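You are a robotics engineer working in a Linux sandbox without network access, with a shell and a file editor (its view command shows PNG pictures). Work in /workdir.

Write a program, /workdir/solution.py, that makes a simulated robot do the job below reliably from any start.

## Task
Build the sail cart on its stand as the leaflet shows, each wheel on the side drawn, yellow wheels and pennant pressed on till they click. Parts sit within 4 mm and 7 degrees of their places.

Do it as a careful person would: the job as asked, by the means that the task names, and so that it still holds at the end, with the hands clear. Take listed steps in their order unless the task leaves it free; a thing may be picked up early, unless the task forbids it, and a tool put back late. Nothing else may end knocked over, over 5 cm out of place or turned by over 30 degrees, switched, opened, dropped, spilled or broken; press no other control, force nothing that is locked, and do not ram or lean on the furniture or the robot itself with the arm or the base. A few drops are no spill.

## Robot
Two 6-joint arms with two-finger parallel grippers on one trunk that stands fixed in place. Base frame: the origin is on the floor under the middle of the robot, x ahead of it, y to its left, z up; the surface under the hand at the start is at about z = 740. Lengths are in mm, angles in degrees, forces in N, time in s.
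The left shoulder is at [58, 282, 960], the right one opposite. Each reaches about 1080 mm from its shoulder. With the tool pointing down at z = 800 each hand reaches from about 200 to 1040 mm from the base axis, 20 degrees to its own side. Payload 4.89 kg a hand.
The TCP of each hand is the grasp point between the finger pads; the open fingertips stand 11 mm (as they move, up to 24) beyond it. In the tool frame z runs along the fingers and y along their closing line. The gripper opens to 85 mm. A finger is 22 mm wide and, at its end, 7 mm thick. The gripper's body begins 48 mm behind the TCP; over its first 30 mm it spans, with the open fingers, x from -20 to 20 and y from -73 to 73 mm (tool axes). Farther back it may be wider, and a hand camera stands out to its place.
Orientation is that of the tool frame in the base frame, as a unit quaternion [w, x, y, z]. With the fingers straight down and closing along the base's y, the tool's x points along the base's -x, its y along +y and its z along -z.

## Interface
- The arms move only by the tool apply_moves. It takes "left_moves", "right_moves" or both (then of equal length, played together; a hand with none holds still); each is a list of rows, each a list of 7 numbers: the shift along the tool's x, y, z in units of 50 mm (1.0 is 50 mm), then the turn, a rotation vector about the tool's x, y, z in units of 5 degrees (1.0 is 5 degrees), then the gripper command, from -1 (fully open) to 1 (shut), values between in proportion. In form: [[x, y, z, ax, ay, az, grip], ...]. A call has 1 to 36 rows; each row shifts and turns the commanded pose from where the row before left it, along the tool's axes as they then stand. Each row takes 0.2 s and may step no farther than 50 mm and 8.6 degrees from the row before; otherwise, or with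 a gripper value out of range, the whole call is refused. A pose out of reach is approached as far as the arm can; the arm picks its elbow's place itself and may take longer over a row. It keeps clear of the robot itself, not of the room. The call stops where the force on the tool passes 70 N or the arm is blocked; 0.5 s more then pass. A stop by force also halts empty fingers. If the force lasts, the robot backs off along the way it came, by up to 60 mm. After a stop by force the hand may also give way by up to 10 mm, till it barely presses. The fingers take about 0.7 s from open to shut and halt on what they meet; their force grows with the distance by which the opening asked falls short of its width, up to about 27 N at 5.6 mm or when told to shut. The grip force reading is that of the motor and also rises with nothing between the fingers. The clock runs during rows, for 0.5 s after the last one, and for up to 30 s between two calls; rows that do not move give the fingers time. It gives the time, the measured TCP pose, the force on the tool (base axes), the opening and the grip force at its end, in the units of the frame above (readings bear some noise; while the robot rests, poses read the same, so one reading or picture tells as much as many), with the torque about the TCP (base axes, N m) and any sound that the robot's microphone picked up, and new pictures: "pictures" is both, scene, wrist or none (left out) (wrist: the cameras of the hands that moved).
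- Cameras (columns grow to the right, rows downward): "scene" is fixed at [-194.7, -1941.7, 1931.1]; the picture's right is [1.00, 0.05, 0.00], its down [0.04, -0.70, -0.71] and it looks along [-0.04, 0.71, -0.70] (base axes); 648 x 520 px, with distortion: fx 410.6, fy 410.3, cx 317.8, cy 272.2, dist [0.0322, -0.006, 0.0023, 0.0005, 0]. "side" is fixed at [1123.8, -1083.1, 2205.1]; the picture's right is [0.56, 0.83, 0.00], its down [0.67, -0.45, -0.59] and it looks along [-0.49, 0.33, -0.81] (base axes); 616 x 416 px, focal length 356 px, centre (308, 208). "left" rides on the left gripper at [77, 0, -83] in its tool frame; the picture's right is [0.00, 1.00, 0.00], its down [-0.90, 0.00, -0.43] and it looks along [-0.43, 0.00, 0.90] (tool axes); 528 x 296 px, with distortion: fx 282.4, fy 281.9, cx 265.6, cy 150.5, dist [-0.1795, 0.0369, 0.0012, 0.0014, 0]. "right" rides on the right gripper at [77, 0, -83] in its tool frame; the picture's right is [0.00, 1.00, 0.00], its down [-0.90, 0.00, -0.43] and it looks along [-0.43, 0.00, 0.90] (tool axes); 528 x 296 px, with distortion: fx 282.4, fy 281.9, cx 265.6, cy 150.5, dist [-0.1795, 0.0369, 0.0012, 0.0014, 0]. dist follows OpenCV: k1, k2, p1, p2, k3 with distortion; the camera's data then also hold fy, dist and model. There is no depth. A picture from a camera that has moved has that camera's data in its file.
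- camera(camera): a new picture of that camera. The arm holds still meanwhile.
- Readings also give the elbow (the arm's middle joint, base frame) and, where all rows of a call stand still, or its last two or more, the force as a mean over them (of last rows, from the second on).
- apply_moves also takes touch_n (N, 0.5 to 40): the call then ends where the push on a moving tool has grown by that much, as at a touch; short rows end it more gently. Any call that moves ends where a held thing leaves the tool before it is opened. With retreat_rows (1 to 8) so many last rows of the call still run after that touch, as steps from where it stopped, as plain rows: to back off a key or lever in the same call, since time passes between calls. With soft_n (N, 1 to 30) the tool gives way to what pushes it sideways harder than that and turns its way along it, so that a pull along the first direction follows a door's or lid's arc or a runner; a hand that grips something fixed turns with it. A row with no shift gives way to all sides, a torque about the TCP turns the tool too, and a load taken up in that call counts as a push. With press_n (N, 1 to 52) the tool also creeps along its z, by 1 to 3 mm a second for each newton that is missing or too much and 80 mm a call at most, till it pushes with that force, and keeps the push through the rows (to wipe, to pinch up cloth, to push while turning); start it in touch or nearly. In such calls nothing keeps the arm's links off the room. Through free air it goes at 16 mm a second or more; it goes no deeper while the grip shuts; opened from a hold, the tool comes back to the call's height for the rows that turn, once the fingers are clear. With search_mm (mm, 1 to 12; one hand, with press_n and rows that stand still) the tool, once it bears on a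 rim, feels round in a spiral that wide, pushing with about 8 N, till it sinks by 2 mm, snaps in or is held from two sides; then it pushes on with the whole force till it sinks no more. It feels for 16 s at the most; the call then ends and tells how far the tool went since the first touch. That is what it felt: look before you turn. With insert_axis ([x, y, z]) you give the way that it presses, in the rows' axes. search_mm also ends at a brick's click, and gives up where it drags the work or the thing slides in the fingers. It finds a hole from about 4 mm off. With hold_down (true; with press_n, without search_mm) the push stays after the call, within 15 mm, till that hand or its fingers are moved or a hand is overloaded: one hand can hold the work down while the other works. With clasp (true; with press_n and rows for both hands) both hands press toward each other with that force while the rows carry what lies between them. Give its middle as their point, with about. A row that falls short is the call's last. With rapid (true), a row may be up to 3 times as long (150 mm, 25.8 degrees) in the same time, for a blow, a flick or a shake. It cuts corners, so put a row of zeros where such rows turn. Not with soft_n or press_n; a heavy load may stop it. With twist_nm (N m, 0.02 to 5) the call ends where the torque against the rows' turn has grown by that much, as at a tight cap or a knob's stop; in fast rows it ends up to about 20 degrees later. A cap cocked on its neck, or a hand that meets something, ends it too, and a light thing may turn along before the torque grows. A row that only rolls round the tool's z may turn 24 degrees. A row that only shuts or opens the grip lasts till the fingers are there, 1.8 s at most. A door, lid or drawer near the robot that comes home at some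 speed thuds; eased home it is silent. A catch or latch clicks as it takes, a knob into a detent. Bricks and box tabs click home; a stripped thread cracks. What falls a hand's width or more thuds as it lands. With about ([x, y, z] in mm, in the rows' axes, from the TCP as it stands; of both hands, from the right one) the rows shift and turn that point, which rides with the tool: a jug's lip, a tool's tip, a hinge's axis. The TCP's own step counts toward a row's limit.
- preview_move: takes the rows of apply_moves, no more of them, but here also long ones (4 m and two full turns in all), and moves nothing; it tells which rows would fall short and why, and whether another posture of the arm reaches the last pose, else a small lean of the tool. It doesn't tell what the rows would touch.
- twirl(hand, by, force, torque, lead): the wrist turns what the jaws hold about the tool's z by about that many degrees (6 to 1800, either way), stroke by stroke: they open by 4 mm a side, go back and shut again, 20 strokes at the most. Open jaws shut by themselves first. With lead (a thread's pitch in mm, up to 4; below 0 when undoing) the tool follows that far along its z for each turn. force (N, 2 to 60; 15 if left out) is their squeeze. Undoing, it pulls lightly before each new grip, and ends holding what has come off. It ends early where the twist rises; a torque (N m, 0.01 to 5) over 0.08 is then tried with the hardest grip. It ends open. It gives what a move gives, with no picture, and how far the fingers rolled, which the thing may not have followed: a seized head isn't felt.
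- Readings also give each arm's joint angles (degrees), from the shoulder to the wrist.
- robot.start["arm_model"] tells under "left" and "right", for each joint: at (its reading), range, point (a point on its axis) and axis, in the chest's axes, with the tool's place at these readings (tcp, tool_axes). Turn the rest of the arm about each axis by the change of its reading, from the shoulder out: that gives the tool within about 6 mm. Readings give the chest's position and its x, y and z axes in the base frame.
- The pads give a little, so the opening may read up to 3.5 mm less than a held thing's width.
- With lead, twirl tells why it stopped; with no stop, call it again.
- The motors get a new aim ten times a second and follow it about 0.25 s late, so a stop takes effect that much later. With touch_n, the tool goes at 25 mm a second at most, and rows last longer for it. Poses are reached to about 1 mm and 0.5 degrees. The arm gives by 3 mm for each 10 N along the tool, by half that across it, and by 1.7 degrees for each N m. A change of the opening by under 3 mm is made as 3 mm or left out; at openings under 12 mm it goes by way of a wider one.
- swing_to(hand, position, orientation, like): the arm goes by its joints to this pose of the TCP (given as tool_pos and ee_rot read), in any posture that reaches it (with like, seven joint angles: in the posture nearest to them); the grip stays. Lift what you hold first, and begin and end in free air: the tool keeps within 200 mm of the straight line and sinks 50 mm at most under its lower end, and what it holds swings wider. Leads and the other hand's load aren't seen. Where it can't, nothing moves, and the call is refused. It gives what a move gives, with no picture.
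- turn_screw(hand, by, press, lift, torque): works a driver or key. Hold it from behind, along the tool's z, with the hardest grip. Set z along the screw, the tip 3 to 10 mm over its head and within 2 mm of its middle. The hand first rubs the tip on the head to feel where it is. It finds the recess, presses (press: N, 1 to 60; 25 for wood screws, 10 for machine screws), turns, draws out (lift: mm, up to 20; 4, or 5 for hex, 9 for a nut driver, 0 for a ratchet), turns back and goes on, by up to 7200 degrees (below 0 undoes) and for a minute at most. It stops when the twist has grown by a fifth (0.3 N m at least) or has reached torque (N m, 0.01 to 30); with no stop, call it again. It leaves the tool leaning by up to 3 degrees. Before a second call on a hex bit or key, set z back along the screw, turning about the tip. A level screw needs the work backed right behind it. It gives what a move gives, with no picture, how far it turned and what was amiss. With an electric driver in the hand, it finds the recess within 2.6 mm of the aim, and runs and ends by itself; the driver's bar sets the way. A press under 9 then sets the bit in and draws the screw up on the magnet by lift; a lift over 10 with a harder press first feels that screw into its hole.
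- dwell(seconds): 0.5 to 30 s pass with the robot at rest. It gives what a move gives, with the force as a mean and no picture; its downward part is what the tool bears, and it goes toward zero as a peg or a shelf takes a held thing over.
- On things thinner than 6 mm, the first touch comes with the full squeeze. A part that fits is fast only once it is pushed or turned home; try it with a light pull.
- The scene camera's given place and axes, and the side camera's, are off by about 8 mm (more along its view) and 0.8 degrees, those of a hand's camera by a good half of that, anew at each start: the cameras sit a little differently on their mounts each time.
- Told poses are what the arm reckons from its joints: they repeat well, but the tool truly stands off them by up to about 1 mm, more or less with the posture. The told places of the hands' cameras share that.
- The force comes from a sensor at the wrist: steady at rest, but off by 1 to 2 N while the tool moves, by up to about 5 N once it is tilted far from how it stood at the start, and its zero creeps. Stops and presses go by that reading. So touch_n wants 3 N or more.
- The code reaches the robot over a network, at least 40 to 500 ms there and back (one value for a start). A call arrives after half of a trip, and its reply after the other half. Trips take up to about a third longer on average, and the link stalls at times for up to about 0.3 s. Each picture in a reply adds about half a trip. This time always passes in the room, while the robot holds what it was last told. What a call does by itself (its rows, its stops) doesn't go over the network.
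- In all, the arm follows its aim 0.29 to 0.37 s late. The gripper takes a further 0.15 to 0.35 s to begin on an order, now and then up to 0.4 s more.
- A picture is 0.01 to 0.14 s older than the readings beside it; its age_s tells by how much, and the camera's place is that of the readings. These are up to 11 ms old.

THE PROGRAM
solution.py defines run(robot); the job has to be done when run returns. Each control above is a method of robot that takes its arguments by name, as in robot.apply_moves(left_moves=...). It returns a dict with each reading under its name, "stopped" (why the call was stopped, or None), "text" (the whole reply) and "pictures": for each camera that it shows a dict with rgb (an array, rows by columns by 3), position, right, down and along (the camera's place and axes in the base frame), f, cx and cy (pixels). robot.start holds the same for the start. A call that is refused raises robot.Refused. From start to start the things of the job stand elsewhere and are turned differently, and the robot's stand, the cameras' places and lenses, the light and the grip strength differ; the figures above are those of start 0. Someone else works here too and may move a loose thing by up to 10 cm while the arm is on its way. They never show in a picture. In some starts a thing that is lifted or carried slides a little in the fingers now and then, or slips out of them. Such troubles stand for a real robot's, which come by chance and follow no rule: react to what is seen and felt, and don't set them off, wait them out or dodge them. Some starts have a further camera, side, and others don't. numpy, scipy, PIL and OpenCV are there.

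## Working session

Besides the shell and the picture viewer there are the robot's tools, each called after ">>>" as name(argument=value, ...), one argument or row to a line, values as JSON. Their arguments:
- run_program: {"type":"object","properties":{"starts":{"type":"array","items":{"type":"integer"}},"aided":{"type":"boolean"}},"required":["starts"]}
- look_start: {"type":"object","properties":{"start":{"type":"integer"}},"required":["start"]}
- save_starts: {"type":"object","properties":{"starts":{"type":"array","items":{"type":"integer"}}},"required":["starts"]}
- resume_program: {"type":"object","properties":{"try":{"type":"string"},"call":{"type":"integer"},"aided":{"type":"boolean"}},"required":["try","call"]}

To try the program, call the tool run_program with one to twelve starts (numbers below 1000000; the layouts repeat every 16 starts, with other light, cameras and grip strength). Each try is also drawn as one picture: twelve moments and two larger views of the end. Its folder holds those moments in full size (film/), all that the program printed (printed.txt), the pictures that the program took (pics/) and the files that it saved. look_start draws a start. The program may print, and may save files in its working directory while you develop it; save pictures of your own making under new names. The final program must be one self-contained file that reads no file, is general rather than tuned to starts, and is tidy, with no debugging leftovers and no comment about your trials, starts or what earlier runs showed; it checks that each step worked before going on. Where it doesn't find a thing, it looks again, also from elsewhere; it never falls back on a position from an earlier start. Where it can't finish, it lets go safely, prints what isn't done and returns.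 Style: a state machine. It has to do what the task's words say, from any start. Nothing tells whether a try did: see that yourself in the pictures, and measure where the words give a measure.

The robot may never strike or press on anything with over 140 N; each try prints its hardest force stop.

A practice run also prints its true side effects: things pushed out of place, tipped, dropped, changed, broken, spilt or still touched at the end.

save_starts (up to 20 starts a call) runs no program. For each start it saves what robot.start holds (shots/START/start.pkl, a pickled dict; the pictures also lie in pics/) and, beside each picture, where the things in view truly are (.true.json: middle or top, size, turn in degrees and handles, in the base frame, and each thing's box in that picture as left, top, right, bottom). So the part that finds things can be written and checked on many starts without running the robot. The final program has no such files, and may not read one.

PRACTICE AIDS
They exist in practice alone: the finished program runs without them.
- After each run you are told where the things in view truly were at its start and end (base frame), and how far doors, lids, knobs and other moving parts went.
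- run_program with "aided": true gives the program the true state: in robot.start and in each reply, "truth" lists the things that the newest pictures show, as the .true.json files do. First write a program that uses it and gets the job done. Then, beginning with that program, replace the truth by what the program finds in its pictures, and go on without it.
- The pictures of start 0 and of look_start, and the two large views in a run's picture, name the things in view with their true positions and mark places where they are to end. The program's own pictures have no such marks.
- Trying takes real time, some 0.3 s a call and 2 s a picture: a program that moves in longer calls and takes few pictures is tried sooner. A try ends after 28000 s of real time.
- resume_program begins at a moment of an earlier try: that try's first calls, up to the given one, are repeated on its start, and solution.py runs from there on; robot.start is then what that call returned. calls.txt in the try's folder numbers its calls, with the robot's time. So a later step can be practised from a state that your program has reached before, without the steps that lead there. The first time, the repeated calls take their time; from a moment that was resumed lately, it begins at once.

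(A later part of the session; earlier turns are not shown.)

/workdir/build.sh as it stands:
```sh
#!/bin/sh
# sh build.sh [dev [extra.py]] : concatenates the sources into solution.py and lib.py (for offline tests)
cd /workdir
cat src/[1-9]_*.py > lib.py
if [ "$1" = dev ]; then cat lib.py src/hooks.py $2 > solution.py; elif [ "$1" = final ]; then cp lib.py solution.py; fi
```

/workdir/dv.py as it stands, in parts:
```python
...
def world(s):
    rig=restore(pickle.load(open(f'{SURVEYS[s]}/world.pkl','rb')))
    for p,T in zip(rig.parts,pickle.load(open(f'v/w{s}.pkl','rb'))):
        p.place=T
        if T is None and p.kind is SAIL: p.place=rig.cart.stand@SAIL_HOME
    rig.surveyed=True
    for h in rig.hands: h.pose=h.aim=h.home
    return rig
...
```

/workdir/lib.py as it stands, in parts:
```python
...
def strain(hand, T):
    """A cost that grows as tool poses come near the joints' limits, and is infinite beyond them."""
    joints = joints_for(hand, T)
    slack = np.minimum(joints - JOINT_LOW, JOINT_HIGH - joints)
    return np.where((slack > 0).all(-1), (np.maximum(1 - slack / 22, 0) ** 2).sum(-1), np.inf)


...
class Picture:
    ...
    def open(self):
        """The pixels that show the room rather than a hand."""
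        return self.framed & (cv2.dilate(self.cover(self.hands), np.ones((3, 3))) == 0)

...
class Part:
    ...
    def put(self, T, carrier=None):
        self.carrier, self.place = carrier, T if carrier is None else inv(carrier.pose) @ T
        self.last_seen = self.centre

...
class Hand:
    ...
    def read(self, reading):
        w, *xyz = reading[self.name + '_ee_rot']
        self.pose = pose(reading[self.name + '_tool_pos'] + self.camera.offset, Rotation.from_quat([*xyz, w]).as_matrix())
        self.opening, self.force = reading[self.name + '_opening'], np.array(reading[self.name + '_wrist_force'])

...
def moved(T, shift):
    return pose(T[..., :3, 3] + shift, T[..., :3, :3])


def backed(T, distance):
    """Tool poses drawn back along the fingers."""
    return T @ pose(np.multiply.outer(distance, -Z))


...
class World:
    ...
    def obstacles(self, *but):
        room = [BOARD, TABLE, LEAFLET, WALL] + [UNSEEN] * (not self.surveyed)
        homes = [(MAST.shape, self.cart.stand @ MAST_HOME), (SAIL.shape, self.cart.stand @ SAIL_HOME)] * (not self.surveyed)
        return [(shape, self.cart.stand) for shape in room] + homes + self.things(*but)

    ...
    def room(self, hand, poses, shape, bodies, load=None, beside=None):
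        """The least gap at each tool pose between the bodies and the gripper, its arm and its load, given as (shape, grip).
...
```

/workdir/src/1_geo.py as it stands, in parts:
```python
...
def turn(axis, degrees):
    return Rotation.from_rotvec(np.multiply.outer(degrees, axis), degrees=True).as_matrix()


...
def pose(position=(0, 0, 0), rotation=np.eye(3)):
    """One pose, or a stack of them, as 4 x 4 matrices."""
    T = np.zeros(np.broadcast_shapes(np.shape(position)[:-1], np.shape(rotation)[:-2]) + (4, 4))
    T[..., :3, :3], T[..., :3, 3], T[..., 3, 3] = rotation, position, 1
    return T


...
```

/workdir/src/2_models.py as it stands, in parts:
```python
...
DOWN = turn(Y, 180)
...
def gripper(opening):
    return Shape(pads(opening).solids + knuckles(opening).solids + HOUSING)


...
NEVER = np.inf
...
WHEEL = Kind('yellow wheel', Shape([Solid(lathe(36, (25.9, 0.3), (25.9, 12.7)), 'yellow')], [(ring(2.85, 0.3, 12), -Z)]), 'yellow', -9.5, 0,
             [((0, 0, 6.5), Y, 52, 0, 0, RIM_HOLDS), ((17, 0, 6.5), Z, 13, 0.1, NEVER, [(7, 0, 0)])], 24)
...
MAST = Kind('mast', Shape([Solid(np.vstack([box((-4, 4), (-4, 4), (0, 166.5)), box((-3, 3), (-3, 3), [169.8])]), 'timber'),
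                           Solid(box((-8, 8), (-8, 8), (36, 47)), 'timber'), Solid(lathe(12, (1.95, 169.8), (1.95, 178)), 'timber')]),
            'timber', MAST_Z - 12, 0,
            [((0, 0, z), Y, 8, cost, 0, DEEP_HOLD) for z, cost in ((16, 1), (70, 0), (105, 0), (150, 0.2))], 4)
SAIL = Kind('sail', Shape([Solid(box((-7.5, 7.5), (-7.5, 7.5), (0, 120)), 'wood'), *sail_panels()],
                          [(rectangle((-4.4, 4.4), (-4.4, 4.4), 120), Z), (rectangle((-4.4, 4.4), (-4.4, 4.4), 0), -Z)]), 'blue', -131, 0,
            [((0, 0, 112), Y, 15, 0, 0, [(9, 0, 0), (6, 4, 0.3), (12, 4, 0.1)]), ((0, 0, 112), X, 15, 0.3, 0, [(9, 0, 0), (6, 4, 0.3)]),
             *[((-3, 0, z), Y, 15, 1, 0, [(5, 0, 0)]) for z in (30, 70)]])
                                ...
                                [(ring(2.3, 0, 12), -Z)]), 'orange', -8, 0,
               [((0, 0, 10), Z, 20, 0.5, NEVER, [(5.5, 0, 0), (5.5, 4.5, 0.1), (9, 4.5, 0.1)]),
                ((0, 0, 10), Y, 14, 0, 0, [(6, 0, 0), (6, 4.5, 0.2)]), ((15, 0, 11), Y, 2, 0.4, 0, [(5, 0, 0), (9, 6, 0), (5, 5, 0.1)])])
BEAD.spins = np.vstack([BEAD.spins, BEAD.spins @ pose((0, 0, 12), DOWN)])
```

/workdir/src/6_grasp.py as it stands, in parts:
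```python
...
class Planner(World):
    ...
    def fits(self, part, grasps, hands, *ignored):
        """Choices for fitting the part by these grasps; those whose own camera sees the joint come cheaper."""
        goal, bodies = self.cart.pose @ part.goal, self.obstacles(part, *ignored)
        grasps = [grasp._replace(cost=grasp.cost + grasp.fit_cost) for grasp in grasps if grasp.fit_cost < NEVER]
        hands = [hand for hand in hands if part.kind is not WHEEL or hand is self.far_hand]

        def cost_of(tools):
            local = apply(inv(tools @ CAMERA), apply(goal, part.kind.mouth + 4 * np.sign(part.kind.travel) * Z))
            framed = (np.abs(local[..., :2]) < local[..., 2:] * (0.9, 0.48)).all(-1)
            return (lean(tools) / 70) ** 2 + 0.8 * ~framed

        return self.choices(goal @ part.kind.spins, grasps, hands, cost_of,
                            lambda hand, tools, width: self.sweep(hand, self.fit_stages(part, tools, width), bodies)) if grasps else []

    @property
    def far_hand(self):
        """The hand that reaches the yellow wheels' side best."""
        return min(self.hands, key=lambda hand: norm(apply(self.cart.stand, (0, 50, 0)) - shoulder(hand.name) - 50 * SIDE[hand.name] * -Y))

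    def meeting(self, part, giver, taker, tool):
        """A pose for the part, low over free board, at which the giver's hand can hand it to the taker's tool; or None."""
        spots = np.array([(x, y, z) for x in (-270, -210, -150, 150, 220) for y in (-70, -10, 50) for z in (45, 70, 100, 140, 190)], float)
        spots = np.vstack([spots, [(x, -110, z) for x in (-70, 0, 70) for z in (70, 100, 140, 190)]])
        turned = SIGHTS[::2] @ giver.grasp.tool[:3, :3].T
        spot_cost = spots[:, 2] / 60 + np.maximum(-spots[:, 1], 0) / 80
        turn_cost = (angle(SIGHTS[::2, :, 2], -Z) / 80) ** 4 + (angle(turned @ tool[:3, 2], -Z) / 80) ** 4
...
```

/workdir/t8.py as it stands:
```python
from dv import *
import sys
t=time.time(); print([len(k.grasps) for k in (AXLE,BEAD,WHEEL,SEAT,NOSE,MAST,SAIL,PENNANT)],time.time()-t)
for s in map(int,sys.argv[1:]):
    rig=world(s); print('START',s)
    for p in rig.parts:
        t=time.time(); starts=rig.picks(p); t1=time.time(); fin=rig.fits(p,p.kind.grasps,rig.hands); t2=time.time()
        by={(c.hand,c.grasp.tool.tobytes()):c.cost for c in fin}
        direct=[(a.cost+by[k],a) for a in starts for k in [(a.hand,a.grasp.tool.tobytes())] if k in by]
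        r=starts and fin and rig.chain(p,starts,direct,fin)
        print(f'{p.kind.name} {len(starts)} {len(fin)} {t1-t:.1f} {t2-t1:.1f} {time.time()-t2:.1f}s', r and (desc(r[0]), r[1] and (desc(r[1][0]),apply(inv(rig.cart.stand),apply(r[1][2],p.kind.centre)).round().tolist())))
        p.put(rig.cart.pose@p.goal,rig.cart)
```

View /workdir/start0/pics/000_side.png

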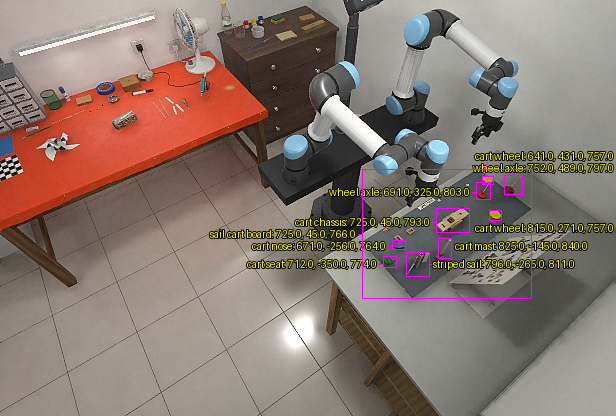

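```bash
cd /workdir; mkdir -p bak; cp -r src bak/src_ctx2; cat > t9.py <<'E'
from dv import *
import sys
# feasibility of far-side leans
for s in (15,1,3,0,10,2,7):
    rig=world(s)
    for p in rig.parts[2:]:
        if p.kind not in (MAST,SAIL): p.place=None
    for p in rig.parts[:2]: p.put(rig.cart.pose@p.goal,rig.cart)
    out=[]
    for ax in (60,-60):
        for h in rig.hands:
            row=[]
            for L in (0,15,30,45):
                # tool leaning to far side (+y cart), closing along cart x; both camera sides
                r=[]
                for flip in (0,180):
                    R=turn(X,-L)@DOWN@turn(Z,90+flip)
                    T=rig.cart.pose@pose((ax,47.5,-18),R)@pose((0,0,-13))
                    Ts=np.stack([T,moved(T,rig.cart.pose[:3,1]*25),backed(T,38)])
                    g=rig.room(h,Ts,gripper(60),rig.obstacles()).min(); r.append(f"{g:.0f}/{strain(h.name,Ts).max():.1f}"+('c' if (T[:3,0]@rig.cart.pose[:3,1])>0 else ''))
                row.append(f'{L}:'+','.join(r))
            out.append(f'  {ax} {h.name[0]} '+' '.join(row))
    print(s,rig.cart.pose[:2,3].round()); print('\n'.join(out))
E
sh build.sh; python3 t9.py
```

```text
15 [575.  45.]
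  60 l 0:6/0.0c,6/0.0 15:5/0.1c,5/0.0 30:5/0.3c,5/0.0 45:-19/1.3c,-19/0.8
  60 r 0:6/0.1c,6/0.0 15:5/0.2c,5/0.0 30:5/0.4c,5/0.0 45:-19/0.9c,-19/0.2
  -60 l 0:6/0.4c,6/0.0 15:5/0.5c,5/0.0 30:5/0.7c,5/0.0 45:-19/1.0c,-19/0.0
  -60 r 0:6/0.0c,6/0.0 15:5/0.0c,5/0.0 30:5/0.3c,5/0.2 45:-9/infc,-9/inf
1 [625.  95.]
  60 l 0:6/0.2c,6/0.0 15:5/0.3c,5/0.0 30:5/0.5c,5/0.0 45:-12/infc,-12/inf
  60 r 0:6/0.1c,6/0.0 15:5/0.1c,5/0.0 30:5/0.6c,5/0.3 45:-9/infc,-9/inf
  -60 l 0:6/0.8c,6/0.0 15:5/0.9c,5/0.0 30:-9/infc,5/0.0 45:-19/infc,-19/0.1
  -60 r 0:6/0.0c,6/0.0 15:5/0.8c,5/0.8 30:-9/infc,-9/inf 45:-9/infc,-9/inf
3 [675.  96.]
  60 l 0:6/0.3c,6/0.0 15:5/0.4c,5/0.0 30:5/1.5c,5/0.9 45:-9/infc,-9/inf
  60 r 0:6/0.1c,6/0.0 15:5/0.2c,5/0.0 30:-9/infc,-9/inf 45:-9/infc,-9/inf
  -60 l 0:6/0.9c,6/0.0 15:5/1.0c,5/0.0 30:-9/infc,5/0.0 45:-9/infc,-9/inf
  -60 r 0:6/0.2c,6/0.2 15:-9/infc,-9/inf 30:-9/infc,-9/inf 45:-9/infc,-9/inf
0 [724.  45.]
  60 l 0:6/0.2c,6/0.0 15:-9/infc,-9/inf 30:-9/infc,-9/inf 45:-9/infc,-9/inf
  60 r 0:6/0.3c,6/0.0 15:5/0.7c,5/0.3 30:-9/infc,-9/inf 45:-9/infc,-9/inf
  -60 l 0:6/0.6c,6/0.0 15:5/0.7c,5/0.0 30:-9/infc,-9/inf 45:-9/infc,-9/inf
  -60 r 0:6/0.4c,6/0.4 15:-9/infc,-9/inf 30:-9/infc,-9/inf 45:-9/infc,-9/inf
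10 [775. 145.]
  60 l 0:6/0.6c,6/0.0 15:-9/infc,-9/inf 30:-9/infc,-9/inf 45:-9/infc,-9/inf
  60 r 0:-9/infc,-9/inf 15:-9/infc,-9/inf 30:-9/infc,-9/inf 45:-9/infc,-9/inf
  -60 l 0:-9/infc,6/0.0 15:-9/infc,5/0.0 30:-9/infc,-9/inf 45:-9/infc,-9/inf
  -60 r 0:-9/infc,-9/inf 15:-9/infc,-9/inf 30:-9/infc,-9/inf 45:-9/infc,-9/inf
2 [775.  45.]
  60 l 0:6/0.4c,6/0.2 15:-9/infc,-9/inf 30:-9/infc,-9/inf 45:-9/infc,-9/inf
  60 r 0:6/0.3c,6/0.0 15:-9/infc,-9/inf 30:-9/infc,-9/inf 45:-9/infc,-9/inf
  -60 l 0:6/0.7c,6/0.0 15:5/1.7c,5/0.9 30:-9/infc,-9/inf 45:-9/infc,-9/inf
  -60 r 0:-9/infc,-9/inf 15:-9/infc,-9/inf 30:-9/infc,-9/inf 45:-9/infc,-9/inf
7 [675.  -5.]
  60 l 0:6/0.1c,6/0.0 15:5/0.4c,5/0.2 30:-9/infc,-9/inf 45:-9/infc,-9/inf
  60 r 0:6/0.4c,6/0.0 15:5/0.5c,5/0.0 30:5/1.0c,5/0.3 45:-9/infc,-9/inf
  -60 l 0:6/0.4c,6/0.0 15:5/0.5c,5/0.0 30:5/1.1c,5/0.5 45:-9/infc,-9/inf
  -60 r 0:6/0.1c,6/0.0 15:5/0.3c,5/0.1 30:-9/infc,-9/inf 45:-9/infc,-9/inf
```

```bash
cd /workdir
python3 - <<'E'
import re
s=open('src/2_models.py').read()
s=s.replace("""               [((0, 0, 10), Z, 20, 0.5, NEVER, [(5.5, 0, 0), (5.5, 4.5, 0.1), (9, 4.5, 0.1)]),
                ((0, 0, 10), Y, 14, 0, 0, [(6, 0, 0), (6, 4.5, 0.2)]), ((15, 0, 11), Y, 2, 0.4, 0, [(5, 0, 0), (9, 6, 0), (5, 5, 0.1)])])""",
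"""               [((0, 0, 10), Z, 20, 0.5, NEVER, [(4, 0, 0), (4, 5, 0.1)]),
                ((0, 0, 10), Y, 14, 0, 0, [(6, 0, 0), (6, 4.5, 0.2)]), ((15, 0, 11), Y, 2, 0.4, 0, [(5.5, 0, 0), (8, 5.5, 0)])])""")
open('src/2_models.py','w').write(s)
s=open('src/6_grasp.py').read()
s=s.replace("""        hands = [hand for hand in hands if part.kind is not WHEEL or hand is self.far_hand]
""","")
s=re.sub(r"    @property\n    def far_hand.*?\n\n", "", s, flags=re.S, count=1)
open('src/6_grasp.py','w').write(s)
E
sh build.sh; timeout 500 python3 t8.py 10 0
```

```text
[137, 240, 144, 204, 194, 65, 108, 296] 4.43097448348999
START 10
axle 27 78 0.2 0.7 0.2s ('l (2, 12, 0) w5 z[-0.3  0.  -1. ] c0.2 lean14', ('r (0, 9, 0) w52 z[0.9 0.  0.5] c0.2 lean30', [150.0, 50.0, 22.0]))
axle 31 81 0.1 0.6 0.2s ('l (1, 12, 0) w5 z[-0.3  0.  -1. ] c0.2 lean15', ('r (0, 9, 0) w52 z[0.9 0.  0.5] c0.2 lean30', [150.0, 50.0, 22.0]))
bead 17 40 0.4 1.4 1.0s ('l (2, 2.5, 0) w14 z[ 0.  0. -1.] c0.6 lean1', ('r (1, 7, 8.5) w14 z[-1.  0. -0.] c0.5 lean15', [150.0, 50.0, -3.0]))
bead 17 22 0.4 1.2 50.4s ('l (2, 2.5, 0) w14 z[ 0.  0. -1.] c0.6 lean0', ('r (2, 7, 8.5) w14 z[-1.  0. -0.] c4.3', [-150.0, -10.0, -3.0]))
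yellow wheel 3 47 0.2 0.5 0.4s ('l (0, 4.5, 0) w52 z[ 0.  0. -1.] c1.1 lean0', ('r (0, 9, 0) w52 z[1.  0.  0.3] c0.0 lean15', [-210.0, -10.0, -3.0]))
yellow wheel 3 30 0.2 0.4 0.3s ('l (0, 4.5, 0) w52 z[ 0.  0. -1.] c1.1 lean0', ('r (0, 4.5, 6) w52 z[-0.9  0.   0.5] c1.6 lean30', [-150.0, 50.0, 22.0]))
seat 78 43 0.2 0.1 0.0s ('l (0, 4.5, 0) w34 z[ 0.  0. -1.] c0.1 lean1', None)
nose 61 4 0.2 0.0 0.0s ('l (0, 6, 0) w38 z[ 0.  0. -1.] c0.7 lean0', None)
mast 41 51 0.1 0.1 0.1s ('r (3, 12, 0) w8 z[ 0.3  0.  -1. ] c0.4 lean15', None)
sail 50 68 0.0 0.1 0.0s ('r (0, 6, 4) w15 z[-0.5  0.  -0.9] c0.7 lean30', None)
pennant 20 60 0.0 0.1 0.2s ('r (0, 4, 5) w20 z[ 0. -1.  0.] c1.5 lean10', ('l (2, 8, 5.5) w2 z[-0.3  0.  -1. ] c0.4 lean15', [-210.0, -10.0, -3.0]))
START 0
axle 44 87 0.2 0.6 0.2s ('l (1, 12, 0) w5 z[ 0.3  0.  -1. ] c0.1 lean6', ('r (0, 9, 0) w52 z[0.9 0.  0.5] c0.2 lean30', [-150.0, 50.0, 22.0]))
axle 56 93 0.2 0.6 0.2s ('l (2, 12, 0) w5 z[-0.3  0.  -1. ] c0.2 lean15', ('r (0, 9, 0) w52 z[0.9 0.  0.5] c0.2 lean30', [-270.0, 50.0, 22.0]))
bead 38 48 0.5 1.5 1.8s ('r (2, 7, 8.5) w14 z[-1.   0.  -0.3] c3.0 lean75', None)
bead 37 64 0.5 1.7 1.3s ('l (2, 7, 8.5) w14 z[ 0.9  0.  -0.5] c2.0 lean60', None)
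yellow wheel 5 53 0.2 0.5 0.5s ('l (0, 4.5, 0) w52 z[ 0.  0. -1.] c0.9 lean0', ('r (0, 9, 0) w52 z[1. 0. 0.] c0.0 lean0', [-270.0, 50.0, -3.0]))
yellow wheel 5 63 0.2 0.5 0.5s ('l (0, 4.5, 0) w52 z[ 0.  0. -1.] c1.0 lean1', ('r (0, 9, 0) w52 z[1. 0. 0.] c0.0 lean0', [-270.0, 50.0, -3.0]))
seat 42 53 0.1 0.1 0.2s ('r (0, 4.5, 0) w34 z[ 0.  0. -1.] c0.1 lean1', None)
nose 12 4 0.1 0.0 0.0s ('r (0, 6, 0) w38 z[ 0.  0. -1.] c0.2 lean5', None)
mast 39 51 0.0 0.0 0.1s ('r (3, 12, 0) w8 z[ 0.  0. -1.] c0.3 lean0', None)
sail 55 87 0.0 0.1 0.0s ('r (0, 9, 0) w15 z[ 0.  0. -1.] c0.1 lean0', None)
pennant 24 72 0.0 0.1 0.2s ('l (0, 4, 5) w20 z[ 0. -1.  0.] c1.3 lean10', ('r (2, 8, 5.5) w2 z[-0.3  0.  -1. ] c0.4 lean15', [220.0, 50.0, -3.0]))
```

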